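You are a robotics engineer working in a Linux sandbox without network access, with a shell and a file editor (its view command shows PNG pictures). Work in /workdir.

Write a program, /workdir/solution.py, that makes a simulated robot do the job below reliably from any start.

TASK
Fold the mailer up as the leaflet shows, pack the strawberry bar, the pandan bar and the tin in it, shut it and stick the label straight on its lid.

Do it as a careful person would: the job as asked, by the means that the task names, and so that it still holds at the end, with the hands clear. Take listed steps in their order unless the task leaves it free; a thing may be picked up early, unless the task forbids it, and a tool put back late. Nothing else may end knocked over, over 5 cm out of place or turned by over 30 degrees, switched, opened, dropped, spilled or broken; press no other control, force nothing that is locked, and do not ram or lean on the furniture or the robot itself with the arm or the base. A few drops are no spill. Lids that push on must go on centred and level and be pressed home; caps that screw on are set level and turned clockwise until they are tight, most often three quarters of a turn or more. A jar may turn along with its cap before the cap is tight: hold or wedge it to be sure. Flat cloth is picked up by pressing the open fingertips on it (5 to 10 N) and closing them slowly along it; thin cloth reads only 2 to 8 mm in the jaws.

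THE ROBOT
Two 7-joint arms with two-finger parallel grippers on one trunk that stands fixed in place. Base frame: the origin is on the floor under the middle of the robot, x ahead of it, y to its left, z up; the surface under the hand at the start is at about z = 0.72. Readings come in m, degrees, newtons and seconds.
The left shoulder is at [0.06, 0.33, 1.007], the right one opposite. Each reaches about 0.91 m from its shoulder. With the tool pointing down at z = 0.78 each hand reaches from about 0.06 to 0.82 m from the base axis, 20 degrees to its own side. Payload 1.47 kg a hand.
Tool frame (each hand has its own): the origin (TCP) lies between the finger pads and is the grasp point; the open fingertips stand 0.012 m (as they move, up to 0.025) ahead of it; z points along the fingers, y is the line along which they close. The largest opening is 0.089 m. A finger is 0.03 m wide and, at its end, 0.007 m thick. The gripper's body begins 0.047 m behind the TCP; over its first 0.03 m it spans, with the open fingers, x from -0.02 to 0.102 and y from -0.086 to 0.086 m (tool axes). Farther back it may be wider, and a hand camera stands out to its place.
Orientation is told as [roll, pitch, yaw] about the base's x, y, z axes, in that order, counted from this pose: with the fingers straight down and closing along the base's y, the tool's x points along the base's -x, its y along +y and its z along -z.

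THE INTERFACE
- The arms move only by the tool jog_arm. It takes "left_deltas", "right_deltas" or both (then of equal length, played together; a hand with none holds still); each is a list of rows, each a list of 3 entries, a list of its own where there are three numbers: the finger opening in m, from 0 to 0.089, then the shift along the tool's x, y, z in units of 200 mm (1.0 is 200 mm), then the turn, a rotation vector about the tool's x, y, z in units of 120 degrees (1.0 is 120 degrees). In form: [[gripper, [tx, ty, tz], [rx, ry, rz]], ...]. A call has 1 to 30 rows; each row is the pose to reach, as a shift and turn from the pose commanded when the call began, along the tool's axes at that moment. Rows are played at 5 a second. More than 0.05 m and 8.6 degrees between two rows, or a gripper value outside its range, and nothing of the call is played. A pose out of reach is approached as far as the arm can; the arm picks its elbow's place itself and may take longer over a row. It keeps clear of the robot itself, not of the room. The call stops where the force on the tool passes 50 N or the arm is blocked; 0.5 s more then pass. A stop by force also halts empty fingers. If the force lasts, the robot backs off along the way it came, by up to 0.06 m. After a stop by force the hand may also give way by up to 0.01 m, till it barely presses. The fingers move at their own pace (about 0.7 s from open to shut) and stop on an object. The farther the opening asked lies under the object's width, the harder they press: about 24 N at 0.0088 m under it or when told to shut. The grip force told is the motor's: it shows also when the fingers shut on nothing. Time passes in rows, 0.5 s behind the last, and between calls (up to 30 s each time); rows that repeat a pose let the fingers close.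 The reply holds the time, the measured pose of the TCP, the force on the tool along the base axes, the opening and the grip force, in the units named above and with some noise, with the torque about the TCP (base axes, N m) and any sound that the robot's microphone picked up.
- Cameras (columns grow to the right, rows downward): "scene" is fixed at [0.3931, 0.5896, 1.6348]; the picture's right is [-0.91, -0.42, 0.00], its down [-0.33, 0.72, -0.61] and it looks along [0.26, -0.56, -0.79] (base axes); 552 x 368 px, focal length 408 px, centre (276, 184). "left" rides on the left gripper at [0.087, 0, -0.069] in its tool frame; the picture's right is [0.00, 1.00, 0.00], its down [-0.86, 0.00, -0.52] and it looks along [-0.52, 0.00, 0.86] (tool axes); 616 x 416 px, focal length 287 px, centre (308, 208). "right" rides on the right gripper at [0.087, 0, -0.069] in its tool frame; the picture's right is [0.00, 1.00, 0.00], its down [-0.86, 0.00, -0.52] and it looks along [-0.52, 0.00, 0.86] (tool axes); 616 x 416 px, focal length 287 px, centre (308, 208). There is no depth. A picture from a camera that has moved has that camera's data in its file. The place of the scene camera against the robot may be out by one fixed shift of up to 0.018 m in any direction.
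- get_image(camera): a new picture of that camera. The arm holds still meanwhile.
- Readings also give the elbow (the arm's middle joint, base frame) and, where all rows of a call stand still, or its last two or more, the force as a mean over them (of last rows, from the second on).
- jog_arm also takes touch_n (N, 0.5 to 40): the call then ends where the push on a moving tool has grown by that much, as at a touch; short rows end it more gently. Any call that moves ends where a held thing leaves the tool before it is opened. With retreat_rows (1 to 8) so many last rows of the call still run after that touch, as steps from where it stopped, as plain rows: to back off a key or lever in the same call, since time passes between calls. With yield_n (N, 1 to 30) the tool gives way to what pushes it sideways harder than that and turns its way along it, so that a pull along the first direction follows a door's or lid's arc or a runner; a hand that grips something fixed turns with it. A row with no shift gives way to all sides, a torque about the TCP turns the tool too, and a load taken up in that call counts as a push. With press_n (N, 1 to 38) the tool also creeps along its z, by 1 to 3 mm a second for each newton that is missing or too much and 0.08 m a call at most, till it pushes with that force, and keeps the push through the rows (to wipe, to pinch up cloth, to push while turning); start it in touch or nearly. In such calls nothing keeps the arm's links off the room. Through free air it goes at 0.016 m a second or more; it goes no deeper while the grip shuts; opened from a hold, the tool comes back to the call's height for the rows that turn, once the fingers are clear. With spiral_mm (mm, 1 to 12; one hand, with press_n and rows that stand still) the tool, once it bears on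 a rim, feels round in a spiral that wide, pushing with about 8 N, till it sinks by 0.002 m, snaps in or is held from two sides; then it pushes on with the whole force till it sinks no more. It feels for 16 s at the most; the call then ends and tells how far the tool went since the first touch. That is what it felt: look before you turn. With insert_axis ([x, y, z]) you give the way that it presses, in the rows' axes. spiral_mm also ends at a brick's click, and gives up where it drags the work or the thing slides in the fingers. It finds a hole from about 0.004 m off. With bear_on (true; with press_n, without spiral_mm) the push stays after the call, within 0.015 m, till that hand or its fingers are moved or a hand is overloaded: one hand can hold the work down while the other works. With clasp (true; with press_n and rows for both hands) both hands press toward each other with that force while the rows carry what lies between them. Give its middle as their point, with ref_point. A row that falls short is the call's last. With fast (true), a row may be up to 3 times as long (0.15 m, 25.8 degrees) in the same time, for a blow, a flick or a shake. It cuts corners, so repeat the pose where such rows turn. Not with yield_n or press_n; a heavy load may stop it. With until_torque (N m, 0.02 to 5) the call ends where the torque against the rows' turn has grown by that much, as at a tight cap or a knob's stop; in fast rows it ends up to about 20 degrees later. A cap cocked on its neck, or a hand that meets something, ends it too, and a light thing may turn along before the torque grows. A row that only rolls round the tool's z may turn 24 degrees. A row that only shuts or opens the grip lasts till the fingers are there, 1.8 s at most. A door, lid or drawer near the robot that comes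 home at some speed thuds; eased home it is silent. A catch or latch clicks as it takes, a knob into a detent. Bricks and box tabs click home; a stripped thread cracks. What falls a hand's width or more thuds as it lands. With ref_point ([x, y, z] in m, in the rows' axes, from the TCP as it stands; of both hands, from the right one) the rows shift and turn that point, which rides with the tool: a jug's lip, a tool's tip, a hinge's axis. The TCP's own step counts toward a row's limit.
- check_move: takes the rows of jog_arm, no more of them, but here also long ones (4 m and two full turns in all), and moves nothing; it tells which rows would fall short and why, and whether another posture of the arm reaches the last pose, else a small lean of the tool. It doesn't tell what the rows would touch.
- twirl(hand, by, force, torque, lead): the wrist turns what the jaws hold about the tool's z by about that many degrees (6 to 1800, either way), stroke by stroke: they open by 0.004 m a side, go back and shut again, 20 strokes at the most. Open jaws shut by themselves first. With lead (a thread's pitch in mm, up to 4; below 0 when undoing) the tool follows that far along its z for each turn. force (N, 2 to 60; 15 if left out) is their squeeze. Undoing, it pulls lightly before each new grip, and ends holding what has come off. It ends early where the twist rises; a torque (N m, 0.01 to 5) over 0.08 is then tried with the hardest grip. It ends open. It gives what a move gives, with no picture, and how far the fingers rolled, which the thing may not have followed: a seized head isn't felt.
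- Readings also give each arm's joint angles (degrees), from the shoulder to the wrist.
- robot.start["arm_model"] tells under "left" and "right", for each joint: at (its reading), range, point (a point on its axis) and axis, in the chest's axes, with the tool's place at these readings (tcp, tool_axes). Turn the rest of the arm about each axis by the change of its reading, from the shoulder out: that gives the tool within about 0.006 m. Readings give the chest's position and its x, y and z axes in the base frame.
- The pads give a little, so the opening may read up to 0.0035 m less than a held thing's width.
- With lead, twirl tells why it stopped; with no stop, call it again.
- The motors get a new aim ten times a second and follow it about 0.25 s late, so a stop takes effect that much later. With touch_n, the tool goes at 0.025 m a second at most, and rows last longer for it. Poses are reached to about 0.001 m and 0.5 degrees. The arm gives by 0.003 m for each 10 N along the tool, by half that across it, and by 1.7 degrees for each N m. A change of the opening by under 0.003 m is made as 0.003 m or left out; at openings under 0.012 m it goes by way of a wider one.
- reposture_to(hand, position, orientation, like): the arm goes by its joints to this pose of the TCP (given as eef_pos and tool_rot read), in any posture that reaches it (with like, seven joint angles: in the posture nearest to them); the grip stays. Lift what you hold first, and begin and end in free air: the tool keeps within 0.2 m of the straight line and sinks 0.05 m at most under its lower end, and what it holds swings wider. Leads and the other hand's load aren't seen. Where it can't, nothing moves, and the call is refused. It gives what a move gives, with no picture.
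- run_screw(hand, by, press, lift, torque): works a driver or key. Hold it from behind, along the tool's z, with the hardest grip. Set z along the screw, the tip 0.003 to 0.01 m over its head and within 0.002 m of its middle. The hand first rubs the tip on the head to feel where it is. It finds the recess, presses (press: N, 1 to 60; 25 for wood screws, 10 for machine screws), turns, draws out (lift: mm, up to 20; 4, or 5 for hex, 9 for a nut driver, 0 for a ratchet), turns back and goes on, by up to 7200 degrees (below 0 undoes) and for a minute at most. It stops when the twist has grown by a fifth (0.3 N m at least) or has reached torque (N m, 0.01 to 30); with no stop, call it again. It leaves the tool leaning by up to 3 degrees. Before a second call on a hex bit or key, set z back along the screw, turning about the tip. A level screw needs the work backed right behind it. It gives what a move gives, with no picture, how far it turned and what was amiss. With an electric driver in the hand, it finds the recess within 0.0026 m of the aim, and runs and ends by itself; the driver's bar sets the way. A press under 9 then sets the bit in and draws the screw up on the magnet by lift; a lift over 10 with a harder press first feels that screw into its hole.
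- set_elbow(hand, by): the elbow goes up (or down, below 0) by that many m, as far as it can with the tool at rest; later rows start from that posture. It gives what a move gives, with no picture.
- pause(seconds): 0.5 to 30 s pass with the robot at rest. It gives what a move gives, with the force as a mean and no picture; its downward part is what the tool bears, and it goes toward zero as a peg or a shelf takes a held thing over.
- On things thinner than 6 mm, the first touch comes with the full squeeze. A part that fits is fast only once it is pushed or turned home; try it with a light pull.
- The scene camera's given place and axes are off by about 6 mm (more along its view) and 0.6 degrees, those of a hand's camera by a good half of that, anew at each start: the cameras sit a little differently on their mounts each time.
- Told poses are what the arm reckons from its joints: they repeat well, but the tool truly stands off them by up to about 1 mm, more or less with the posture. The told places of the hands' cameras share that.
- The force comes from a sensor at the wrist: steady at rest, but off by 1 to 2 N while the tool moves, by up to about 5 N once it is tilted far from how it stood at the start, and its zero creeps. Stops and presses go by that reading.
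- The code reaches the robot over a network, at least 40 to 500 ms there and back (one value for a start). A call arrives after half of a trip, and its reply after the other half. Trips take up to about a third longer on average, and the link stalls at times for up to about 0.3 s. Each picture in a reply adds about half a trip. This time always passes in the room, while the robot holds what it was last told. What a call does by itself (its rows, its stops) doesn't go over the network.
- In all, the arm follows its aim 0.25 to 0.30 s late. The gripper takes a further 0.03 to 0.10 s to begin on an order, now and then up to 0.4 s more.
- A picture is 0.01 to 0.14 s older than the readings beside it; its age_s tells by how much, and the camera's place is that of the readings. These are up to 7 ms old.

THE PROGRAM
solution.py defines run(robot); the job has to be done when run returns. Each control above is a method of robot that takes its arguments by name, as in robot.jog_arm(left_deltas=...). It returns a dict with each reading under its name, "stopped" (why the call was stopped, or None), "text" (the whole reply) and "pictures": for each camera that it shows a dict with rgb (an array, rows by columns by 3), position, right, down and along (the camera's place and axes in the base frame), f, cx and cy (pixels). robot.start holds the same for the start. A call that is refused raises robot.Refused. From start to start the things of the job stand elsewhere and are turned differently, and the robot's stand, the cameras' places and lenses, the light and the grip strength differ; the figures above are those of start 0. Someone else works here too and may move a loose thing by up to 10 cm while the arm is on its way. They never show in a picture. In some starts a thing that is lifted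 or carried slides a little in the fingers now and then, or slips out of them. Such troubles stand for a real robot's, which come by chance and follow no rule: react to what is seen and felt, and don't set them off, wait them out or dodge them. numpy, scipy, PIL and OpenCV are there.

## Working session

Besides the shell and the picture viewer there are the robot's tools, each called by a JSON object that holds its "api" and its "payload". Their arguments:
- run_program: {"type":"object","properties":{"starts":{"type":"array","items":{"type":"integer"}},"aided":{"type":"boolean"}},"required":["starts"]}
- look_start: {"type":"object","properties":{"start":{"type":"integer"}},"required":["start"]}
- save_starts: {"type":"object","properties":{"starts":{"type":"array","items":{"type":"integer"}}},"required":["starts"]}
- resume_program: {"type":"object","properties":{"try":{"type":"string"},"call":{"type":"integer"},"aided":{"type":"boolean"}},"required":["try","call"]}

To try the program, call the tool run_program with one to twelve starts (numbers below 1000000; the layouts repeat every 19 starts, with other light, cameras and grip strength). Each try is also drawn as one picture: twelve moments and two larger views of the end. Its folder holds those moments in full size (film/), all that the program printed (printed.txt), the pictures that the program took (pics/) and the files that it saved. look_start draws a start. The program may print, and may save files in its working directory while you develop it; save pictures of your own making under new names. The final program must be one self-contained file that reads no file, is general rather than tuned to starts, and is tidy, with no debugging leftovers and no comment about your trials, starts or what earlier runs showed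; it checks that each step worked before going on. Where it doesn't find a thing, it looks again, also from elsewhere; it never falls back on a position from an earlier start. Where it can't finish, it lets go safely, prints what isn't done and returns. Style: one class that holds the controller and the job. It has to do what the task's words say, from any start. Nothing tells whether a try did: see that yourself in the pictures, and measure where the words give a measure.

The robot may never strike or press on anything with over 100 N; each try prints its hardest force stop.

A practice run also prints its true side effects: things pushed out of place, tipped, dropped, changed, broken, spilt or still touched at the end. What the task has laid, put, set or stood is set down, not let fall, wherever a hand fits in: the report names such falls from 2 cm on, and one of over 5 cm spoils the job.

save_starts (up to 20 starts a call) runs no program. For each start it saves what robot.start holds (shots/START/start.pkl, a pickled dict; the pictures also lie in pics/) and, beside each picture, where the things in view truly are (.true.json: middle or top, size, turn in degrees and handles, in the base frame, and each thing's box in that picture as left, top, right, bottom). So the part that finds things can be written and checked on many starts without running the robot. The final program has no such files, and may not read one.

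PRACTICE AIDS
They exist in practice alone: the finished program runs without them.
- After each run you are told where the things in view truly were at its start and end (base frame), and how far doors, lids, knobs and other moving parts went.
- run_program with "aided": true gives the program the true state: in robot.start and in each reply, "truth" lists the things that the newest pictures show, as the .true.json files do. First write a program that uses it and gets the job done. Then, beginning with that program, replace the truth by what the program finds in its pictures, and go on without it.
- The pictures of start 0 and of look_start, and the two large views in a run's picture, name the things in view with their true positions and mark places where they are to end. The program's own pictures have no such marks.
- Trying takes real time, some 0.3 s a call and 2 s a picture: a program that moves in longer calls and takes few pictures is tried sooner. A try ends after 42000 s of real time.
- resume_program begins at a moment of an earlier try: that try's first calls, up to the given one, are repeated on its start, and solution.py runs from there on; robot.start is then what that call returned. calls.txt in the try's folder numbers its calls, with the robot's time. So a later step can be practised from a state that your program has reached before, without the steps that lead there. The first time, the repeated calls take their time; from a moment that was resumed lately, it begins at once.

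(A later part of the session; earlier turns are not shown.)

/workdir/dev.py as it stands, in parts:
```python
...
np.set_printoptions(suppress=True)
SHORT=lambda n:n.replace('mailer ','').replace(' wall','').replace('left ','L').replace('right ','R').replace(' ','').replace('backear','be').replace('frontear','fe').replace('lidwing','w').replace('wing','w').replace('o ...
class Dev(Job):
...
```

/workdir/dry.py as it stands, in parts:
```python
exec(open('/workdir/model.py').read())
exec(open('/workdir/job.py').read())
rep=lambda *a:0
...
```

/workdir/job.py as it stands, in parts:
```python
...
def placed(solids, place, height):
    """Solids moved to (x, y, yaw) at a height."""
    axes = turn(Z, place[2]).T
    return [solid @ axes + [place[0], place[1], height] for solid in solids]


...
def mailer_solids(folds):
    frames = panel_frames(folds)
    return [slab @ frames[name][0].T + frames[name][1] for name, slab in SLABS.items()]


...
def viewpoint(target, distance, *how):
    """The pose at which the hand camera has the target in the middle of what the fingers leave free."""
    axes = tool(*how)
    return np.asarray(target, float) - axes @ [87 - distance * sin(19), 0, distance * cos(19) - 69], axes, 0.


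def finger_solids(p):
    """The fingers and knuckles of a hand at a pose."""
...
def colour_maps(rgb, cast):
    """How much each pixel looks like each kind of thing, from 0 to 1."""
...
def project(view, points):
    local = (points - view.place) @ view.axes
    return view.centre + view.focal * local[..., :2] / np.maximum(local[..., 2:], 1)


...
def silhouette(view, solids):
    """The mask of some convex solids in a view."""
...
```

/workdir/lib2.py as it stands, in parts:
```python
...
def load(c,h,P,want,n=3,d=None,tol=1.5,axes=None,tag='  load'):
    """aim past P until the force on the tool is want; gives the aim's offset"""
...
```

{"api": "run_program", "payload": {"starts": [38,46], "aided": true}}

```text
start 38: the program ran to its end; ended at 1192 s after 584 calls; force stops 1, the hardest at 62 N; side effects: none; picture: runs/067_start38/film.png
truly, at the start (base frame, m): mailer middle [0.498, 0.005, 0.721], turned -72.0 degrees; strawberry bar middle [0.67, -0.221, 0.735], turned -121.0 degrees; mailer inside top [0.501, 0.006, 0.723], turned -72.0 degrees; pandan bar middle [0.735, -0.257, 0.735], turned -118.0 degrees; tin middle [0.65, -0.333, 0.738], turned -119.0 degrees; label middle [0.713, 0.31, 0.795], turned -79.0 degrees; mailer left lid wing middle [0.641, 0.167, 0.721], turned to 0.0 degrees (shut 90.0, open 0.0); label feeder middle [0.75, 0.317, 0.757], turned -79.0 degrees; mailer left back ear middle [0.55, 0.143, 0.721], turned to 0.0 degrees (shut 90.0, open 0.0); mailer lid middle [0.675, 0.062, 0.721], turned to 0.0 degrees (shut 90.0, open 0.0); mailer tuck flap middle [0.76, 0.09, 0.721], turned to -0.0 degrees (shut 90.0, open 0.0); mailer back wall middle [0.587, 0.034, 0.721], turned to -0.0 degrees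 (shut 90.0, open 0.0); mailer left wall top middle [0.445, 0.169, 0.721], turned to 0.0 degrees (shut 90.0, open 0.0); mailer left outer wall middle [0.457, 0.13, 0.721], turned to -0.0 degrees (shut 90.0, open 0.0); mailer left inner wall middle [0.433, 0.207, 0.721], turned to 0.0 degrees (shut 90.0, open 0.0); mailer right lid wing middle [0.708, -0.042, 0.721], turned to 0.0 degrees (shut 90.0, open 0.0)
truly, at the end (base frame, m): mailer middle [0.513, -0.16, 0.721], turned -12.0 degrees; strawberry bar middle [0.457, -0.153, 0.732], turned 81.0 degrees; mailer inside top [0.514, -0.156, 0.723], turned -12.0 degrees; pandan bar middle [0.516, -0.166, 0.732], turned -101.0 degrees; tin middle [0.571, -0.159, 0.735], turned 82.0 degrees; label middle [0.713, 0.31, 0.795], turned -79.0 degrees; mailer tuck flap middle [0.53, -0.083, 0.934], turned to -35.0 degrees (shut 90.0, open 0.0); mailer lid middle [0.525, -0.104, 0.851], turned to -1.2 degrees (shut 90.0, open 0.0); mailer left lid wing middle [0.418, -0.08, 0.851], turned to -1.0 degrees (shut 90.0, open 0.0); mailer right lid wing middle [0.632, -0.127, 0.851], turned to 0.0 degrees (shut 90.0, open 0.0); mailer right wall top middle [0.601, -0.179, 0.797], turned to 88.8 degrees (shut 90.0, open 0.0); mailer left wall top middle [0.425, -0.141, 0.796], turned to 91.3 degrees (shut 90.0, open 0.0); mailer front wall middle [0.501, -0.216, 0.759], turned to 89.7 degrees (shut 90.0, open 0.0); mailer back wall middle [0.525, -0.105, 0.759], turned to 90.0 degrees (shut 90.0, open 0.0); mailer right back ear middle [0.626, -0.103, 0.758], turned to -69.2 degrees (shut 90.0, open 0.0); mailer right inner wall middle [0.597, -0.178, 0.76], turned to 90.7 degrees (shut 90.0, open 0.0)
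truly, parts that move: mailer left lid wing turns from 90 (shut) to 0 (open) degrees: 0 at the start, -1 to 12.4 on the way, -1 at the end; mailer left back ear turns from 90 (shut) to 0 (open) degrees: 0 at the start, -72.8 to 149.3 on the way, 89.5 at the end; mailer lid turns from 90 (shut) to 0 (open) degrees: 0 at the start, -3.9 to 10.7 on the way, -1.2 at the end; mailer tuck flap turns from 90 (shut) to 0 (open) degrees: -0 at the start, -45.6 to -0 on the way, -35 at the end; mailer back wall turns from 90 (shut) to 0 (open) degrees: -0 at the start, -0 to 160.9 on the way, 90 at the end; mailer left wall top turns from 90 (shut) to 0 (open) degrees: 0 at the start, -0.2 to 92.3 on the way, 91.3 at the end; mailer left outer wall turns from 90 (shut) to 0 (open) degrees: -0 at the start, -0 to 90.3 on the way, 89.6 at the end; mailer left inner wall turns from 90 (shut) to 0 (open) degrees: 0 at the start, 0 to 109.6 on the way, 88.1 at the end
he force on the tool passed its limit at 62 N (the readings are from after the stop); the commanded pose is now the mea
STOP: F -1.0 0.7 5.2 g 89/0 | back=105 Lbe=-37 lid=-2 Rbe=-37 tuck=-18 | 8 -7 2 -75.0 t0
Looking again: the left arm was stopped on its way.
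look@120 s0.73 err [-0.4  2.4  0.2] lid=-7(-1) front=0(0)
room front -1 [452.  17.  15.] -> [546.  22.   0.] cost 1.4
  !126 stopped in row 3 (left hand): the held thing left the tool; the commanded pose is now the measured one
look@135 s0.71 err [-0.1  1.6 -0.6] back=97(90) lid=-15(-0)
room front -1 [535.  21.   2.] -> [546.  22.   0.] cost 1.4
look@149 s0.76 err [-0.4  1.3 -0.3] back=100(90) lid=-20(-0)
look@184 s0.78 err [ 0.   1.3 -0.4] back=90(83) lid=-14(-0) front=34(34)
room front -1 [541.  21.   2.] -> [546.  22.   0.] cost 1.4
look@199 s0.80 err [ 0.4  1.3 -0.5] lid=-10(-0)
room front -1 [541.  22.   2.] -> [546.  22.   0.] cost 1.4
look@213 s0.79 err [-0.6  1.2 -0.5] lid=-9(-0)
look@235 s0.76 err [0.1 1.5 0.3] lid=-8(-0) front=94(92)
room side -1 [549.  24.   3.] -> [462.  34.   0.] cost 0.7
look@249 s0.73 err [-0.5  1.4 -0. ] lid=-8(-0)
look@278 s0.60 err [ 0.1  1.8 -0. ] front=94(83) Rbe=80(-39) Rfe=80(82)
  !306 stopped in row 6 (right hand): the held thing left the tool; the commanded pose is now the measured one
  !312 heard: click, click
look@332 s0.72 err [-1.   2.2 -0.6] lid=-7(-0) Rbe=83(-48) Ro=90(90) Rtop=90(89) Ri=90(91)
room side 1 [464.  36.  -1.] -> [462. -50.   0.] cost 0.7
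look@346 s0.74 err [ 0.3  3.4 -0.1] Rbe=83(-47)
look@375 s0.88 err [ 0.9  2.3 -0.2] lid=-8(-0) Rbe=83(-50) Lbe=80(79) Lfe=80(82)
  !408 heard: click, click
look@425 s0.89 err [-0.2  1.8 -0.5] Rbe=84(-63) Lo=90(90) Ltop=90(91) Li=90(88)
room pack 1 [464. -51.  -0.] -> [462. -26.  -4.] cost 0.9
look@439 s0.85 err [-0.   1.7 -0.1] Rbe=84(-63)
Trying again: the tin is not in sight.
  !513 refused right it found no way there; nothing moved
tin [ 25. -54.  15.] 7 t0; str [ 4. 54. 12.] 2 t0; pan [ 4.  0. 12.] 0 t0
look@530 s0.85 err [-0.2  1.3 -0. ] lid=-6(0) Rbe=85(-64)
look@551 s0.77 err [ 0.   1.2 -0. ] Rbe=83(-70) Rfe=83(90) Lw=10(1)
look@572 s0.68 err [-1.1  2.1 -0.6] Rbe=83(-69) Rfe=83(90) Lw=10(-1)
Looking again: the left arm cannot reach its work.
look@578 s0.75 err [-0.   2.4 -0.5] Rbe=81(-69) Rfe=83(90) Lbe=82(90) Lw=6(-1)
Looking again: the left arm cannot reach its work.
look@584 s0.77 err [ 0.2  2.3 -0.5] lid=-8(-1) Rbe=80(-69) Rfe=83(90) Lbe=81(90) Lw=5(-1)
GAVE UP the left wing fold does not hold

start 46: the program ran to its end; ended at 1067 s after 623 calls; force stops 0; side effects: none; picture: runs/067_start46/film.png
truly, at the start (base frame, m): mailer middle [0.415, 0.062, 0.721], turned -90.0 degrees; strawberry bar middle [0.591, -0.286, 0.735], turned 170.0 degrees; mailer inside top [0.419, 0.062, 0.723], turned -90.0 degrees; pandan bar middle [0.58, -0.359, 0.735], turned 173.0 degrees; tin middle [0.479, -0.305, 0.738], turned 172.0 degrees; label middle [0.549, 0.342, 0.795], turned -88.0 degrees; mailer back wall middle [0.509, 0.061, 0.721], turned to -0.0 degrees (shut 90.0, open 0.0); mailer left back ear middle [0.508, 0.177, 0.721], turned to 0.0 degrees (shut 90.0, open 0.0); mailer left outer wall middle [0.415, 0.193,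 0.721], turned to -0.0 degrees (shut 90.0, open 0.0); mailer lid middle [0.601, 0.061, 0.721], turned to -0.0 degrees (shut 90.0, open 0.0); mailer left lid wing middle [0.601, 0.171, 0.721], turned to 0.0 degrees (shut 90.0, open 0.0); mailer left wall top middle [0.416, 0.234, 0.721], turned to 0.0 degrees (shut 90.0, open 0.0); mailer right back ear middle [0.507, -0.054, 0.721], turned to 0.0 degrees (shut 90.0, open 0.0); mailer front wall middle [0.321, 0.062, 0.721], turned to 0.0 degrees (shut 90.0, open 0.0); mailer left front ear middle [0.323, 0.178, 0.721], turned to -0.0 degrees (shut 90.0, open 0.0); mailer left inner wall middle [0.416, 0.274, 0.721], turned to 0.0 degrees (shut 90.0, open 0.0)
truly, at the end (base frame, m): mailer middle [0.444, -0.025, 0.722], turned -93.0 degrees; strawberry bar middle [0.591, -0.286, 0.735], turned 170.0 degrees; mailer inside top [0.448, -0.025, 0.723], turned -93.0 degrees; pandan bar middle [0.58, -0.359, 0.735], turned 173.0 degrees; tin middle [0.479, -0.305, 0.738], turned 172.0 degrees; label middle [0.549, 0.342, 0.795], turned -88.0 degrees; mailer tuck flap middle [0.55, -0.03, 0.933], turned to -17.2 degrees (shut 90.0, open 0.0); mailer left lid wing middle [0.526, 0.081, 0.849], turned to 0.9 degrees (shut 90.0, open 0.0); mailer right lid wing middle [0.516, -0.139, 0.849], turned to 0.0 degrees (shut 90.0, open 0.0); mailer lid middle [0.521, -0.029, 0.85], turned to -5.8 degrees (shut 90.0, open 0.0); mailer right wall top middle [0.44, -0.115, 0.797], turned to 88.2 degrees (shut 90.0, open 0.0); mailer left inner wall middle [0.451, 0.117, 0.781], turned to 12.7 degrees (shut 90.0, open 0.0); mailer right outer wall middle [0.44, -0.119, 0.759], turned to 89.6 degrees (shut 90.0, open 0.0); mailer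 right inner wall middle [0.44, -0.112, 0.76], turned to 91.2 degrees (shut 90.0, open 0.0); mailer left front ear middle [0.379, 0.089, 0.758], turned to -32.7 degrees (shut 90.0, open 0.0); mailer left wall top middle [0.452, 0.138, 0.747], turned to 93.5 degrees (shut 90.0, open 0.0)
truly, parts that move: mailer back wall turns from 90 (shut) to 0 (open) degrees: -0 at the start, -0 to 161.3 on the way, 83.3 at the end; mailer left back ear turns from 90 (shut) to 0 (open) degrees: 0 at the start, -74.2 to 0 on the way, -37 at the end; mailer left outer wall turns from 90 (shut) to 0 (open) degrees: -0 at the start, -0 to 82.4 on the way, 17 at the end; mailer lid turns from 90 (shut) to 0 (open) degrees: -0 at the start, -5.8 to 10.4 on the way, -5.8 at the end; mailer left lid wing turns from 90 (shut) to 0 (open) degrees: 0 at the start, -0.2 to 11.8 on the way, 0.9 at the end; mailer left wall top turns from 90 (shut) to 0 (open) degrees: 0 at the start, -0.2 to 156.9 on the way, 93.5 at the end; mailer right back ear turns from 90 (shut) to 0 (open) degrees: 0 at the start, -74.5 to 0 on the way, -60.7 at the end; mailer front wall turns from 90 (shut) to 0 (open) degrees: 0 at the start, 0 to 159.6 on the way, 89.9 at the end
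 of reach, approached as far as the arm can: row 2 (row 2: the arm would meet the other arm; short by 0.01 m and 0.0 degrees)
STOP: F -0.3 -0.4 0.0 g 30/0 | front=90 Lbe=-34 lid=-6 Ri=91 Rtop=88 | 11 -124 2 -90.0 t0
Looking again: the left arm was stopped on its way.
  !342 left hand out of reach, approached as far as the arm can: row 2 (row 2: the arm would meet the other arm; short by 0.011 m and 0.0 degrees)
  !343 left hand out of reach, approached as far as the arm can: row 1 (row 1: the arm would meet the other arm; short by 0.028 m and 0.0 degrees)
  !344 left hand out of reach, approached as far as the arm can: row 1 (row 1: the arm would meet the other arm; short by 0.044 m and 0.0 degrees)
  !345 left hand out of reach, approached as far as the arm can: row 1 (row 1: the arm would meet the other arm; short by 0.044 m and 0.0 degrees)
look@352 s0.72 err [-0.   1.4 -0.1] front=98(90) Rbe=84(-49) Lbe=83(-34) Lfe=80(-33)
look@407 s0.70 err [-0.9  2.9 -0.4] lid=-13(-6) front=98(90) Rbe=82(-55) Lbe=83(-39) Lfe=80(-33) Lo=26(17) Ltop=47(93) Li=57(13)
room side 1 [442. -25.  -1.] -> [450. -38.   0.] cost 0.7
look@421 s0.75 err [-0.6  1.7 -0. ] lid=-13(-6) front=98(90) Rbe=83(-55) Lbe=83(-39) Lfe=80(-33) Lo=24(17) Ltop=49(93) Li=56(13)
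  !463 stopped in row 2 (left hand): the held thing left the tool; the commanded pose is now the measured one
  !466 stopped in row 7 (left hand): the held thing left the tool; the commanded pose is now the measured one
look@478 s0.71 err [-1.3  2.4 -0. ] lid=-13(-6) front=98(90) Rbe=83(-59) Lbe=83(-37) Lfe=80(-33) Lo=29(18) Ltop=29(93) Li=77(13)
room side 1 [449. -21.  -2.] -> [450. -38.   0.] cost 0.7
look@492 s0.73 err [-1.   1.5 -0.3] lid=-13(-6) front=98(90) Rbe=84(-59) Lbe=83(-37) Lfe=80(-33) Lo=28(18) Ltop=29(93) Li=77(13)
  !538 stopped in row 7 (left hand): the held thing left the tool; the commanded pose is now the measured one
look@550 s0.73 err [-0.9  1.6  0.1] lid=-13(-6) front=97(90) Rbe=84(-60) Lbe=83(-37) Lfe=80(-33) Lo=25(17) Ltop=50(93) Li=55(13)
room side 1 [443. -25.  -3.] -> [450. -38.   0.] cost 0.7
look@564 s0.76 err [-1.   1.4 -0.2] lid=-13(-6) front=98(90) Rbe=85(-60) Lbe=83(-37) Lfe=80(-33) Lo=23(17) Ltop=51(93) Li=55(13)
  !611 stopped in row 7 (left hand): the held thing left the tool; the commanded pose is now the measured one
look@623 s0.70 err [-0.5  1.9  0.1] lid=-13(-6) front=98(90) Rbe=84(-61) Lbe=83(-37) Lfe=80(-33) Lo=28(17) Ltop=31(94) Li=79(13)
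GAVE UP the left outer fold does not hold
```

```bash
cd /workdir && cat runs/067_start38/printed.txt | head -30; echo; cat runs/067_start46/printed.txt | head -40; echo; cat runs/067_start46/trace.txt | head -70
```

```text
survey 0.92 0.92 [497.5   7.4  17.7   0.9  -0.2   3.5   0.1  -0.2  -0.3   1.6  -1.5  -1.3
  -0.1  -0.3   0.3]
edge 383 board [ 677. -268.   60.] 0.73
label [715.9 312.1  11.3] 0.74 0.69
room back 1 [497.   7.  18.] -> [426.  34.  16.] cost 1.2
look@53 s0.90 err [-0.4  1.8  0.1] 
look@83 s0.92 err [-0.2  2.3 -0.6] back=34(33)
look@107 s0.86 err [-0.8  2.  -0.2] back=96(97) lid=1(1)
room front -1 [442.  20.  15.] -> [546.  22.   0.] cost 1.4
  !109 stopped in row 6 (left hand): the force on the tool passed its limit at 62 N (the readings are from after the stop); the commanded pose is now the mea
STOP: F -1.0 0.7 5.2 g 89/0 | back=105 Lbe=-37 lid=-2 Rbe=-37 tuck=-18 | 8 -7 2 -75.0 t0
Looking again: the left arm was stopped on its way.
look@120 s0.73 err [-0.4  2.4  0.2] lid=-7(-1) front=0(0)
room front -1 [452.  17.  15.] -> [546.  22.   0.] cost 1.4
  !126 stopped in row 3 (left hand): the held thing left the tool; the commanded pose is now the measured one
look@135 s0.71 err [-0.1  1.6 -0.6] back=97(90) lid=-15(-0)
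room front -1 [535.  21.   2.] -> [546.  22.   0.] cost 1.4
look@149 s0.76 err [-0.4  1.3 -0.3] back=100(90) lid=-20(-0)
look@184 s0.78 err [ 0.   1.3 -0.4] back=90(83) lid=-14(-0) front=34(34)
room front -1 [541.  21.   2.] -> [546.  22.   0.] cost 1.4
look@199 s0.80 err [ 0.4  1.3 -0.5] lid=-10(-0)
room front -1 [541.  22.   2.] -> [546.  22.   0.] cost 1.4
look@213 s0.79 err [-0.6  1.2 -0.5] lid=-9(-0)
look@235 s0.76 err [0.1 1.5 0.3] lid=-8(-0) front=94(92)
room side -1 [549.  24.   3.] -> [462.  34.   0.] cost 0.7
look@249 s0.73 err [-0.5  1.4 -0. ] lid=-8(-0)
look@278 s0.60 err [ 0.1  1.8 -0. ] front=94(83) Rbe=80(-39) Rfe=80(82)
  !306 stopped in row 6 (right hand): the held thing left the tool; the commanded pose is now the measured one
  !312 heard: click, click
look@332 s0.72 err [-1.   2.2 -0.6] lid=-7(-0) Rbe=83(-48) Ro=90(90) Rtop=90(89) Ri=90(91)

survey 0.90 0.97 [414.5  63.   -0.4   4.2   1.6  -4.1   0.2   0.3   0.3   3.1  -2.7   3.5
  -0.2   0.1  -0.3]
edge 233 board [ 545. -307.  170.] 0.76
label [551.  342.6   1.9] 0.71 0.67
room back 1 [415.  63.  -0.] -> [402.  46.  12.] cost 0.7
  !46 stopped in row 3 (right hand): the held thing left the tool; the commanded pose is now the measured one
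look@55 s0.95 err [-0.6  1.2 -0.6] 
room back 1 [401.  47.   4.] -> [402.  46.  12.] cost 0.7
look@69 s0.94 err [-0.3  0.9 -0.2] 
look@97 s0.92 err [ 0.   0.5 -0.1] back=33(33)
look@121 s0.89 err [-0.3  0.7 -0.1] back=97(97) lid=0(1)
room front -1 [404.  46.   4.] -> [450.  46.   4.] cost 1.1
  !127 stopped in row 3 (left hand): the held thing left the tool; the commanded pose is now the measured one
  !130 refused left it found no way there; nothing moved
look@138 s0.77 err [ 1.2  1.7 -0.3] 
room front -1 [609. 103.  43.] -> [438.  46.   4.] cost 1.2
  !139 refused left it found no way there; nothing moved
  !146 stopped in row 4 (left hand): the held thing left the tool; the commanded pose is now the measured one
look@155 s0.73 err [0.4 0.7 0.2] lid=-12(-5)
look@189 s0.73 err [0.1 0.8 0.4] lid=-13(-5) front=34(36)
room front -1 [454.  36.  13.] -> [450.  46.   4.] cost 1.1
  !195 stopped in row 3 (left hand): the held thing left the tool; the commanded pose is now the measured one
look@204 s0.73 err [ 0.2  1.1 -0.4] lid=-13(-5)
room front -1 [448.  45.  11.] -> [450.  46.   4.] cost 1.1
look@218 s0.74 err [0.2 0.5 0.1] lid=-13(-5)
look@241 s0.67 err [-0.5  0.8 -0.1] lid=-13(-5) front=98(93)
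room side -1 [453.  50.  12.] -> [438.  82.   0.] cost 1.2
look@255 s0.66 err [0. 1. 0.] lid=-13(-5) front=98(90)
look@284 s0.56 err [-0.3  1.6 -0.1] lid=-13(-5) front=98(84) Rbe=86(-40) Rfe=80(84)
  !316 heard: click, click
look@333 s0.59 err [-2.3  2.1 -0.5] front=98(87) Rbe=85(-50) Ro=88(90) Rtop=90(88) Ri=90(91)
room side 1 [440.  84.  -1.] -> [450. -38.   0.] cost 0.7
  !339 left hand out of reach, approached as far as the arm can: row 2 (row 2: the arm would meet the other arm; short by 0.01 m and 0.0 degrees)
STOP: F -0.3 -0.4 0.0 g 30/0 | front=90 Lbe=-34 lid=-6 Ri=91 Rtop=88 | 11 -124 2 -90.0 t0
Looking again: the left arm was stopped on its way.
  !342 left hand out of reach, approached as far as the arm can: row 2 (row 2: the arm would meet the other arm; short by 0.011 m and 0.0 degrees)
  !343 left hand out of reach, approached as far as the arm can: row 1 (row 1: the arm would meet the other arm; short by 0.028 m and 0.0 degrees)
  !344 left hand out of reach, approached as far as the arm can: row 1 (row 1: the arm would meet the other arm; short by 0.044 m and 0.0 degrees)
  !345 left hand out of reach, approached as far as the arm can: row 1 (row 1: the arm would meet the other arm; short by 0.044 m and 0.0 degrees)
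look@352 s0.72 err [-0.   1.4 -0.1] front=98(90) Rbe=84(-49) Lbe=83(-34) Lfe=80(-33)

== survey @0 t=0
39 survey 0.90 0.97 [414.5  63.   -0.4   4.2   1.6  -4.1   0.2   0.3   0.3   3.1  -2.7   3.5
  -0.2   0.1  -0.3]
39 edge 233 board [ 545. -307.  170.] 0.76
39 label [551.  342.6   1.9] 0.71 0.67
== back @39 t=56
39 room back 1 [415.  63.  -0.] -> [402.  46.  12.] cost 0.7
45 dragged: F 2.4 -3.3 11.1 g 89/3 |  | -10 14 1 -86.0 t0
look@55 s0.95 err [-0.6  1.2 -0.6] 
55 room back 1 [401.  47.   4.] -> [402.  46.  12.] cost 0.7
60 dragged: F 2.6 3.2 12.9 g 89/2 | 
look@69 s0.94 err [-0.3  0.9 -0.2] 
80 edge [-0.3 -0.1  0.3]: F 8.3 4.3 3.3 g 89/2 | 
82 scooped: F 6.1 3.8 0.1 g 89/1 | back=2
85 back up: F 1.5 0.8 1.0 g 89/0 | back=85 Lw=3 lid=8
look@97 s0.92 err [ 0.   0.5 -0.1] back=33(33)
== back2 @97 t=153
97 room back 1 [400.  47.   5.] -> [400.  47.   5.] cost 0.6
109 166: F 2.3 3.2 11.6 g 0/22 | back=161 Lbe=-74 lid=1 Rbe=-74 | 4 -3 1 -86.0 t0
look@121 s0.89 err [-0.3  0.7 -0.1] back=97(97) lid=0(1)
== front @121 t=208
121 room front -1 [404.  46.   4.] -> [450.  46.   4.] cost 1.1
126 dragged: F -4.1 -1.0 7.0 g 89/3 | back=95 Lbe=-38 Lw=1 lid=-4 | 208 41 1 -47.0 t0
look@138 s0.77 err [ 1.2  1.7 -0.3] 
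138 room front -1 [609. 103.  43.] -> [438.  46.   4.] cost 1.2
145 dragged: F 4.3 -2.9 11.4 g 89/3 | back=89 Rbe=-38 | -158 54 1 -76.0 t0
look@155 s0.73 err [0.4 0.7 0.2] lid=-12(-5)
173 edge [ 0.4 -0.   0.5]: F -8.2 -4.7 1.6 g 89/1 | back=82
175 scooped: F -5.3 1.3 -0.3 g 89/1 | front=6
177 front up: F -3.1 -0.5 -0.1 g 23/1 | front=88
look@189 s0.73 err [0.1 0.8 0.4] lid=-13(-5) front=34(36)
== front2 @189 t=329
189 room front -1 [454.  36.  13.] -> [450.  46.   4.] cost 1.1
194 dragged: F 1.8 -3.1 9.4 g 89/3 | front=36 | -2 7 1 -79.0 t0
look@204 s0.73 err [ 0.2  1.1 -0.4] lid=-13(-5)
204 room front -1 [448.  45.  11.] -> [450.  46.   4.] cost 1.1
209 dragged: F 0.1 -2.9 11.3 g 89/2 | 
look@218 s0.74 err [0.2 0.5 0.1] lid=-13(-5)
229 166: F -0.8 -0.7 8.9 g 0/22 | front=160 Lfe=-68 Rfe=-68 | 7 -0 2 -78.0 t0
look@241 s0.67 err [-0.5  0.8 -0.1] lid=-13(-5) front=98(93)
== ears @241 t=430
241 room side -1 [453.  50.  12.] -> [438.  82.   0.] cost 1.2
look@255 s0.66 err [0. 1. 0.] lid=-13(-5) front=98(90)
255 room side -1 [438.  82.   0.] -> [438.  82.   0.] cost 0.5
267 ear rest: F -0.3 0.5 0.1 g 0/23 | back=84 front=90 Lfe=-33 Rbe=-40 Rfe=-33
273 ear rest: F 0.2 0.0 0.3 g 0/23 | front=84 Rfe=84
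look@284 s0.56 err [-0.3  1.6 -0.1] lid=-13(-5) front=98(84) Rbe=86(-40) Rfe=80(84)
== side @284 t=517
284 room side -1 [438.  83.  -0.] -> [438.  83.  -0.] cost 0.5
297 edge [-0.  -0.5  0.4]: F 2.4 8.2 1.7 g 89/1 | 
299 scooped: F -0.4 5.5 0.9 g 89/1 | Ri=2 Rtop=2
302 side up: F 0.2 0.8 0.3 g 18/0 | Rfe=87 Ri=8 Ro=76 Rtop=11
307 roll 78: F -0.2 0.3 1.3 g 18/0 | back=81 Rbe=-48 Rfe=89 Ri=14 Ro=87 Rtop=66
312 roll 142: F 0.1 -0.8 0.9 g 50/0 | back=80 Rbe=-46 Ri=71 Rtop=72 | 2 -3 2 -90.0 t1
313 roll 166: F 0.4 -0.6 0.7 g 27/0 | back=78 Rbe=-47 Ri=78 Ro=89 Rtop=87 | 3 2 3 -90.0 t1
314 squeeze: F 0.1 -1.6 4.3 g 9/28 | Rbe=-46 Ri=109 Rtop=71 | 3 -1 3 -90.0 t1
320 pushed 6.8: F 7.8 -1.6 41.0 g 9/12 | front=86 Ri=94 Rtop=87 | 2 -1 3 -90.0 t1
look@333 s0.59 err [-2.3  2.1 -0.5] front=98(87) Rbe=85(-50) Ro=88(90) Rtop=90(88) Ri=90(91)
== ears2 @333 t=601
333 room side 1 [440.  84.  -1.] -> [450. -38.   0.] cost 0.7
339 STOP: F -0.3 -0.4 0.0 g 30/0 | front=90 Lbe=-34 lid=-6 Ri=91 Rtop=88 | 11 -124 2 -90.0 t0
look@352 s0.72 err [-0.   1.4 -0.1] front=98(90) Rbe=84(-49) Lbe=83(-34) Lfe=80(-33)
== side2 @352 t=635
352 room side 1 [450. -39.  -0.] -> [450. -39.  -0.] cost 0.0
367 edge [-0.  -3.3  0.3]: F 1.4 8.1 2.3 g 89/0 | back=81
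369 scooped: F -1.3 4.9 2.4 g 89/1 | Li=2 Ltop=2
372 side up: F -0.1 0.8 -0.1 g 18/0 | Li=9 Lo=73 Ltop=13 Rbe=-53
377 roll 78: F 0.3 0.3 1.1 g 18/0 | Lfe=-51 Li=13 Lo=81 Ltop=72 | -1 -5 2 -91.0 t0
382 roll 142: F -0.2 -0.3 1.4 g 52/0 | Lbe=-39 Lfe=-33 Li=12 Lo=25 Ltop=157 | -2 -7 2 -90.0 t0
383 roll 166: F 0.6 -1.5 1.7 g 27/0 | Li=18 Lo=13 | -3 -5 2 -90.0 t0
```

View /workdir/runs/067_start38/film.png

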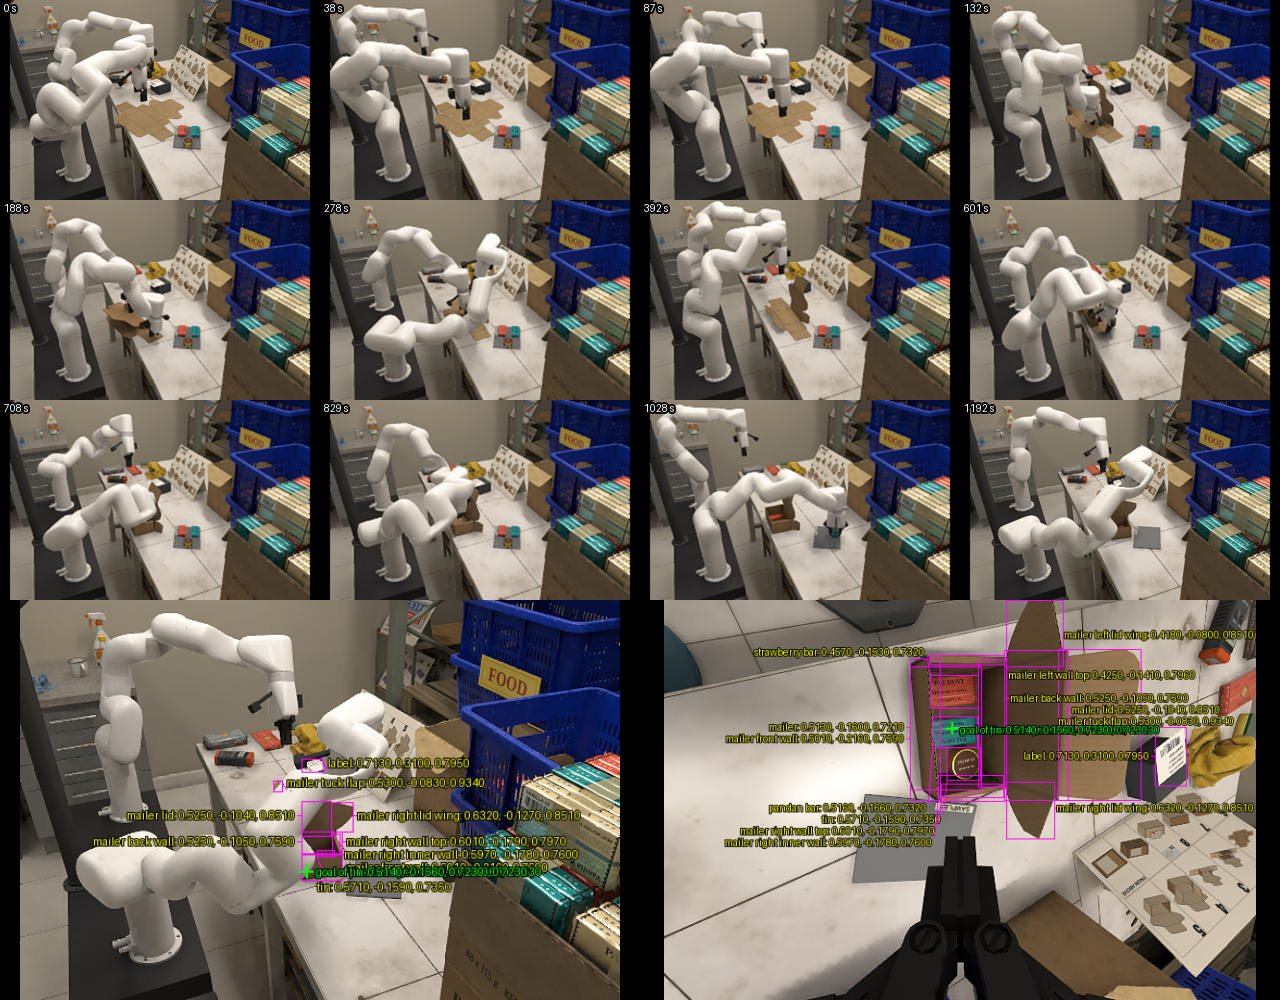

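```bash
cd /workdir && cat lg.py; sed -n 256,268p runs/067_start46/calls.txt | cut -c1-200; python3 - <<'E'
import pickle,numpy as np
L=pickle.load(open('/workdir/runs/067_start46/log.pkl','rb'))
for o in L:
    if 255<=o['n']<=273:
        T={t['name']:t for t in o.get('truth') or []}
        print(o['n'],o['name'],o.get('right_eef_pos'),o.get('right_tool_rot'),o.get('right_contact_force'),{k[7:]:round(t['now']) for k,t in T.items() if 'now' in t and ('right' in k and 'ear' in k or 'back wall' in k or k=='mailer lid')})
E
ls runs/067_start46/pics | sed -n 1,400p | tr '\n' ' ' | cut -c1-1500
```

```text
import pickle,sys,numpy as np,glob
np.set_printoptions(suppress=True,linewidth=200)
L=pickle.load(open(glob.glob(f'/workdir/runs/{sys.argv[1]}*/log.pkl')[0],'rb'))
for o in L:
    if int(sys.argv[2])<=o['n']<int(sys.argv[3]) and 'left_eef_pos' in o:
        print(o['n'],o['name'][:4],*[f"{h[0]} {np.round(np.array(o[h+'_eef_pos'])*1000,1)} {o[h+'_tool_rot']} g{o[h+'_grip_width']*1000:.1f} F{o[h+'_contact_force']} T{o[h+'_wrist_torque']} q{np.round(o[h+'_joint angles']).astype(int)}" for h in (sys.argv[4:] or ('left','right'))])
256 463.2 s jog_arm
257 464.7 s jog_arm
258 465.9 s jog_arm
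259 467.0 s jog_arm
260 468.0 s jog_arm
261 471.8 s reposture_to
262 474.2 s jog_arm
263 477.5 s jog_arm
264 480.6 s jog_arm
265 483.8 s jog_arm
266 486.6 s jog_arm
267 488.2 s reposture_to
268 491.5 s jog_arm
255 get_image None None None {'lid': -5, 'right front ear': -33, 'right back ear': -38}
256 reposture_to [0.4445, -0.0769, 1.0701] [26.6, 12.7, -8.9] [-0.1, 0.1, -0.1] {'lid': -5, 'back wall': 82, 'right front ear': -33, 'right back ear': -38}
257 jog_arm [0.4445, -0.0767, 1.0702] [26.6, 12.7, -8.9] [-0.2, -0.1, 0.1] {'back wall': 82, 'lid': -5, 'right front ear': -33, 'right back ear': -38}
258 jog_arm [0.4445, -0.0767, 1.0701] [26.6, 12.7, -8.9] [0.0, 0.0, -0.1] {'back wall': 82, 'lid': -5, 'right front ear': -33, 'right back ear': -38}
259 jog_arm [0.4445, -0.0767, 1.0702] [26.6, 12.7, -8.9] [-0.3, -0.1, 0.2] {'back wall': 82, 'right front ear': -33, 'lid': -5, 'right back ear': -38}
260 jog_arm [0.4444, -0.0768, 1.0702] [26.6, 12.7, -8.9] [-0.2, -0.2, 0.2] {'back wall': 82, 'right front ear': -33, 'lid': -5, 'right back ear': -38}
261 jog_arm [0.4444, -0.0768, 1.0702] [26.6, 12.7, -8.9] [-0.1, 0.0, 0.2] {'back wall': 82, 'right front ear': -33, 'lid': -5, 'right back ear': -38}
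262 jog_arm [0.4444, -0.0768, 1.0702] [26.6, 12.7, -8.9] [-0.1, 0.0, 0.3] {'back wall': 82, 'right front ear': -33, 'lid': -5, 'right back ear': -38}
263 reposture_to [0.546, -0.0889, 1.0508] [-43.9, -11.9, 179.9] [0.0, -0.2, -0.3] {'back wall': 82, 'right front ear': -33, 'lid': -5, 'right back ear': -38}
264 jog_arm [0.5453, -0.0439, 0.7507] [-43.9, -11.9, 180.0] [-0.4, -1.1, 0.1] {'right back ear': -74, 'back wall': 84, 'lid': -5}
265 jog_arm [0.4588, -0.0514, 0.7553] [-45.6, -1.9, 177.0] [-0.3, -0.3, 0.2] {'right back ear': -40, 'back wall': 84, 'right front ear': -33}
266 jog_arm [0.4619, 0.0047, 0.7576] [-45.7, -8.1, 166.0] [-0.3, -0.5, 0.2] {'right back ear': -40, 'back wall': 84, 'right front ear': -33, 'lid': -5}
267 jog_arm [0.4635, -0.1072, 0.7949] [-45.1, -2.2, 178.0] [-0.3, -0.5, 0.1] {'back wall': 84, 'right back ear': -40, 'right front ear': -33}
268 jog_arm [0.4644, -0.1066, 1.0498] [-45.1, -2.2, 178.0] [-0.3, -0.2, 0.3] {'back wall': 84, 'lid': -5, 'right front ear': -33, 'right back ear': -40}
269 reposture_to [0.3255, -0.0824, 1.0493] [-28.1, 12.1, 179.9] [0.1, 0.2, 0.3] {'back wall': 84, 'lid': -5, 'right front ear': -33, 'right back ear': -40}
270 jog_arm [0.3257, -0.0386, 0.7528] [-28.1, 12.1, 179.9] [-0.1, -0.3, 0.2] {'right front ear': -33, 'back wall': 84, 'lid': -5}
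271 jog_arm [0.4162, -0.0463, 0.7587] [-30.4, -5.7, 168.1] [-1.0, -0.7, 0.0] {'right front ear': 67, 'back wall': 84, 'right back ear': -40}
272 jog_arm [0.4119, 0.0063, 0.7584] [-33.6, -23.4, 149.3] [0.5, -1.1, 0.4] {'right front ear': 155, 'back wall': 84, 'right back ear': -40}
273 jog_arm [0.4105, -0.1018, 0.7969] [-30.2, -2.0, 171.2] [0.2, 0.0, 0.3] {'back wall': 84, 'right front ear': 84, 'right back ear': -40}
000_left.json 000_left.png 000_right.json 000_right.png 000_scene.json 000_scene.png 009_left.json 009_left.png 012_left.json 012_left.png 016_left.json 016_left.png 019_left.json 019_left.png 023_left.json 023_left.png 031_right.json 031_right.png 034_right.json 034_right.png 038_right.json 038_right.png 041_right.json 041_right.png 045_right.json 045_right.png 063_left.json 063_left.png 068_right.json 068_right.png 082_left.json 082_left.png 085_right.json 085_right.png 116_left.json 116_left.png 120_right.json 120_right.png 146_left.json 146_left.png 149_right.json 149_right.png 165_left.json 165_left.png 168_right.json 168_right.png 184_left.json 184_left.png 187_right.json 187_right.png 221_left.json 221_left.png 225_right.json 225_right.png 238_left.json 238_left.png 241_right.json 241_right.png 253_left.json 253_left.png 256_right.json 256_right.png 279_left.json 279_left.png 282_right.json 282_right.png 293_left.json 293_left.png 297_right.json 297_right.png 325_left.json 325_left.png 328_right.json 328_right.png 376_left.json 376_left.png 380_right.json 380_right.png 388_scene.json 388_scene.png 397_left.json 397_left.png 400_right.json 400_right.png 454_left.json 454_left.png 457_right.json 457_right.png 468_left.json 468_left.png 472_right.json 472_right.png 528_left.json 528_left.png 531_right.json 531_right.png 542_left.json 542_left.png 546_right.json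 546_right.png 603_left.json 603_left.png 606_right.json 606_right.png 616_left.json 616_left.png 620_right.json 
```

```bash
cd /workdir && cat > lk.py <<'E'
exec(open('/workdir/job.py').read())
import glob,pickle,sys,time
np.set_printoptions(suppress=True,linewidth=200,precision=1)
SHORT=lambda n:n.replace('mailer ','').replace(' wall','').replace('left ','L').replace('right ','R').replace(' ','').replace('backear','be').replace('frontear','fe').replace('lidwing','w').replace('wing','w').replace('outer','o').replace('inner','i').replace('flap','')
def load(f):
    d=pickle.load(open(f,'rb')); V=[]
    for v in d['views']:
        rgb=cv2.imdecode(v['png'],1)
        V.append(SimpleNamespace(**{k:v[k] for k in('hand','place','axes','focal','centre')},known=v['known'].astype(np.float32),rgb=rgb,maps=colour_maps(rgb,v['cast'])))
    d['V']=V; d['tr']={SHORT(n):t['now'] for n,t in d['T'].items() if 'now' in t}
    m=d['T'].get('mailer'); d['tp']=m and np.array([1000*m['centre'][0],1000*m['centre'][1],(m['yaw']+180)%180-90])
    return d
def files(pat): return sorted(glob.glob(f'/workdir/runs/{pat}*/look_*.pkl'),key=lambda f:(f.split('look_')[0],int(f.split('look_')[1][:-4])))
def draw(V,place,folds,out,k=1):
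    ims=[]
    for v in V:
        im=cv2.resize(v.rgb,None,fx=k,fy=k).copy()
        for s in placed(mailer_solids(folds),place,720):
            h=cv2.convexHull((8*(k*project(v,s)-.5)).astype(np.int32)); cv2.polylines(im,[h],True,(0,0,255),1,cv2.LINE_AA,3)
        ims.append(im)
    cv2.imwrite(out,np.hstack(ims)[...,::-1])
E
python3 - <<'E'
exec(open('/workdir/lk.py').read())
d=load('/workdir/runs/067_start46/look_284.pkl'); draw(d['V'],d['place'],d['found'],'/workdir/v/a.png')
a=cv2.imread('/workdir/v/a.png'); b=np.hstack([v.rgb for v in d['V']])[...,::-1]; cv2.imwrite('/workdir/v/a.png',np.vstack([b,a]))
print(d['found'])
E
```

```text
{'back': np.float64(85.82297298732392), 'lid': np.float64(-12.997159234877907), 'front': np.float64(97.90145476170277), 'right back ear': np.float64(86.18906242879709), 'right front ear': np.float64(80.0)}
```

View /workdir/v/a.png

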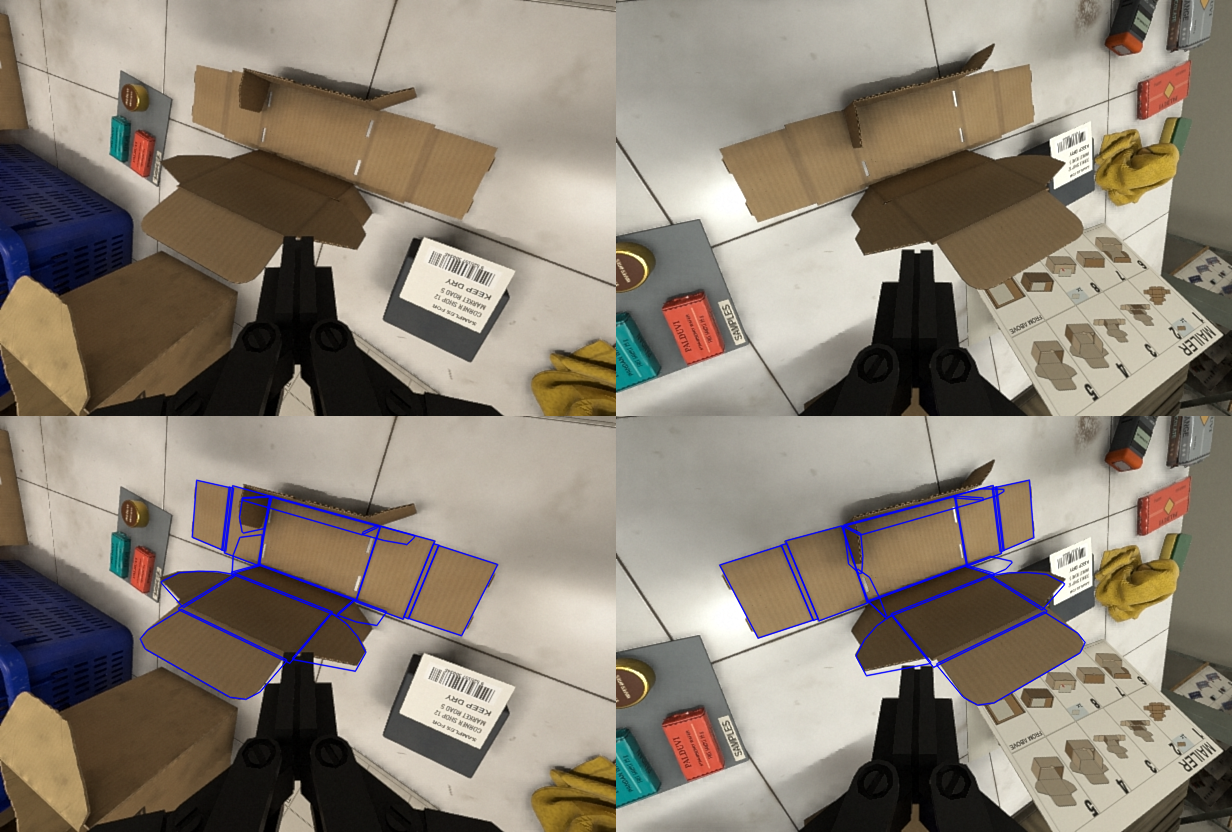

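```bash
cd /workdir && cat > t18.py <<'E'
exec(open('/workdir/lk.py').read())
def views(target,*how):
    V=[]
    for side in (1,-1):
        M=np.diag([1.,side,1.]); p=viewpoint(target,*how); p=(M@p[0],M@p[1]@M,0.)
        ax=np.array([[0,1,0],[-.86,0,-.52],[-.52,0,.86]]).T; ax=ax/np.linalg.norm(ax,axis=0)
        v=SimpleNamespace(place=p[0]+p[1]@[87,0,-69],axes=p[1]@ax,focal=287,centre=np.array([308,208]),known=np.ones((416,616),np.float32))
        v.known-=cv2.dilate(silhouette(v,finger_solids(p)),np.ones((19,19))); V.append(v)
    return V,p
W={'back':90,'front':92}; E={f'{s} {e} ear':-35 for s in('left','right') for e in('back','front')}
B={**W,**{k:90 for k in E},**{f'{s} {p}':90 for s in('left','right') for p in('outer','top','inner')}}
C={**B,'left wing':90,'right wing':90}; D={**C,'lid':90,'tuck':90}
tests=[('back35',{'back':35},{'back':30}),('back92',{'back':92},{'back':87}),('b/l',{'back':92},{'back':87,'lid':7}),('front35',{'back':90,'front':35},{'front':30}),('front',{**W,**E},{'front':87}),('front97',{**W,**E,'front':97},{'front':92}),
('be',{**W,**E},{'left back ear':80}),('be30',{**W,**E,'left back ear':30},{'left back ear':80}),('fe',{**W,**E},{'left front ear':80}),('fe30',{**W,**E,'left front ear':30},{'left front ear':80}),('w85',C,{'left wing':85}),('w95',C,{'left wing':95}),('tuck',C,{'tuck':-10}),('lid85',D,{'lid':85}),('wout',D,{'left wing':80})]
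print(' '*44,*[f'{t[0]:>7}' for t in tests])
for target,how in [((10,20,70),(400,190,8,28)),((15,20,70),(460,185,19,36)),((15,40,70),(420,90,0,19)),((15,40,70),(420,90,-5,19)),((15,40,70),(420,90,10,19)),((15,50,70),(400,90,0,26)),((15,50,70),(400,120,10,26)),((15,50,70),(440,120,-10,26)),((15,50,70),(440,90,0,10))]:
    V,p=views(target,*how); r=[]
    for n,a,b in tests:
        r.append(sum((np.abs(silhouette(v,mailer_solids(a))-silhouette(v,mailer_solids({**a,**b})))*v.known).sum() for v in V))
    print(f'{str(how):20}{str(p[0].round()):24}',*[f'{x:7.0f}' for x in r])
E
python3 t18.py
```

```text
                                              back35  back92     b/l front35   front front97      be    be30      fe    fe30     w85     w95    tuck   lid85    wout
(400, 190, 8, 28)   [   6. -159.  350.]         1349   10735    1719    1011    1052     603     600     228     932       0     170     191    3279     295       0
(460, 185, 19, 36)  [  53. -231.  373.]         1368    7701    1199     558    1357    1118     408      25     992       5      94     113    2548      43       0
(420, 90, 0, 19)    [  15. -194.  364.]         4113    5377    1177     406    1277    1234     794      14    1288      26      34      32     917     153       0
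(420, 90, -5, 19)   [ -11. -194.  363.]         3835    5996    1263     556    1278    1173     933      36    1268       9      42      23    1196      61       0
(420, 90, 10, 19)   [  66. -194.  360.]         4710     897     366     270    1186    1247    1129       0    1395      65      44      43      34     337       0
(400, 90, 0, 26)    [  15. -224.  329.]         4974    4762    1400     504    1225    1227    1162      20    1597      27      34      17     391     171       0
(400, 120, 10, 26)  [  39. -219.  331.]         2332    3747    1480     578    1453    1346    1038      28    1603      24      88      60      30     127       0
(440, 120, -10, 26) [ -63. -246.  351.]         2720    2877    1097     879     508     447    1372     146     973       0      54      53     114      55       0
(440, 90, 0, 10)    [  15. -166.  402.]         3055    5050     841     406    1242    1120     425       7     920      12      27      20    1186     120       0
```

```bash
cd /workdir && sed -n '/== tin/,$p' runs/067_start38/trace.txt | cut -c1-150; sed -n '/== back @/,/== front @/p' runs/067_start38/trace.txt | cut -c1-150
```

```text
== tin @425 t=857
425 room pack 1 [464. -51.  -0.] -> [462. -26.  -4.] cost 0.9
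look@439 s0.85 err [-0.   1.7 -0.1] Rbe=84(-63)
439 room pack 1 [462. -26.  -4.] -> [462. -26.  -4.] cost 0.2
443 spot tin [958. -36.  -0.] 0.22 0.05 err [308.2 296.8]: F -0.1 0.0 0.2 g 0/17 | Rbe=-63 | 462 -28 1 -94.0 t0
447 spot tin [ 651. -332.    1.] 0.83 1.00 err [0.7 1.2]: F -0.1 -0.1 0.1 g 0/17 |  | 462 -28 1 -94.0 t0
451 spot tin [ 650. -332.   -2.] 0.69 0.69 err [0.3 0.6]: F -0.3 0.3 0.3 g 76/0 |  | 462 -28 1 -94.0 t0
455 grip: F -0.2 0.0 0.4 g 52/5 |  | 462 -28 1 -94.0 t0
456 lifted: F -0.3 0.1 0.0 g 52/5 |  | 462 -28 1 -94.0 t0
461 low: F -0.2 -0.2 0.1 g 52/4 | Li=88
462 down -1.9: F -0.1 0.1 -0.1 g 52/4 | 
466 pushed: F -0.4 -0.0 0.3 g 0/17 | 
== bar1 @469 t=945
473 spot str [ 672. -219.   59.] 0.90 0.96 err [1.7 1.6]: F -0.3 0.0 0.2 g 0/17 |  | 462 -28 1 -94.0 t0
478 spot str [ 672. -219.   59.] 0.93 0.55 err [2.  2.1]: F -0.2 0.0 0.2 g 66/0 |  | 462 -28 1 -94.0 t0
482 grip: F -0.3 0.0 0.3 g 42/6 |  | 462 -28 1 -94.0 t0
483 lifted: F -0.1 0.1 -0.1 g 42/5 |  | 462 -28 1 -94.0 t0
488 low: F -0.3 -0.0 -0.1 g 42/5 | 
489 down 0.0: F -0.6 -0.4 3.0 g 42/6 | 
493 pushed: F -0.2 -0.9 3.7 g 0/16 | 
== bar2 @496 t=997
500 spot pan [ 736. -255.   62.] 0.90 0.98 err [1.2 1.9]: F -0.2 0.1 0.1 g 0/16 | lid=0 | 461 -28 1 -94.0 t0
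505 spot pan [ 735. -257.   62.] 0.92 0.58 err [-0.5  0. ]: F 0.0 0.1 0.1 g 66/0 |  | 461 -28 1 -94.0 t0
509 grip: F -0.3 0.1 0.3 g 42/5 |  | 461 -28 1 -94.0 t0
510 lifted: F -0.3 0.0 -0.1 g 42/6 |  | 461 -28 1 -94.0 t0
517 low: F -0.2 0.2 -0.2 g 42/5 | 
518 down 5.9: F -0.2 -0.1 0.5 g 42/5 | 
look@530 s0.85 err [-0.2  1.3 -0. ] lid=-6(0) Rbe=85(-64)
530 room shut -1 [461. -27.  -4.] -> [461. -27.  -4.] cost 0.7
== wing1 @530 t=1065
539 peak: F -5.2 5.5 22.4 g 0/15 | back=91 lid=2 tuck=-44 | 8 -77 2 -55.0 t0
look@551 s0.77 err [ 0.   1.2 -0. ] Rbe=83(-70) Rfe=83(90) Lw=10(1)
560 peak: F -2.6 4.4 18.2 g 0/15 | tuck=-46 | 4 -79 2 -13.0 t0
look@572 s0.68 err [-1.1  2.1 -0.6] Rbe=83(-69) Rfe=83(90) Lw=10(-1)
look@578 s0.75 err [-0.   2.4 -0.5] Rbe=81(-69) Rfe=83(90) Lbe=82(90) Lw=6(-1)
look@584 s0.77 err [ 0.2  2.3 -0.5] lid=-8(-1) Rbe=80(-69) Rfe=83(90) Lbe=81(90) Lw=5(-1)
== back @39 t=68
39 room back 1 [497.   7.  18.] -> [426.  34.  16.] cost 1.2
44 dragged: F 4.8 -2.5 11.3 g 89/2 |  | -48 25 2 -74.0 t0
look@53 s0.90 err [-0.4  1.8  0.1] 
53 room back 1 [440.  20.  15.] -> [440.  20.  15.] cost 0.9
66 edge [-1.4 -0.5  0.3]: F 8.2 6.9 3.9 g 89/0 | 
68 scooped: F 5.1 4.0 1.2 g 89/0 | lid=2
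71 back up: F 0.5 -0.8 0.9 g 89/0 | back=85 Lw=3 lid=9
look@83 s0.92 err [-0.2  2.3 -0.6] back=34(33)
== back2 @83 t=157
83 room back 1 [440.  20.  15.] -> [440.  20.  15.] cost 1.0
95 166: F 2.8 2.5 10.2 g 0/15 | back=161 Lbe=-73 Lw=1 lid=1 Rbe=-73 | 2 -3 1 -75.0 t0
look@107 s0.86 err [-0.8  2.  -0.2] back=96(97) lid=1(1)
== front @107 t=218
```

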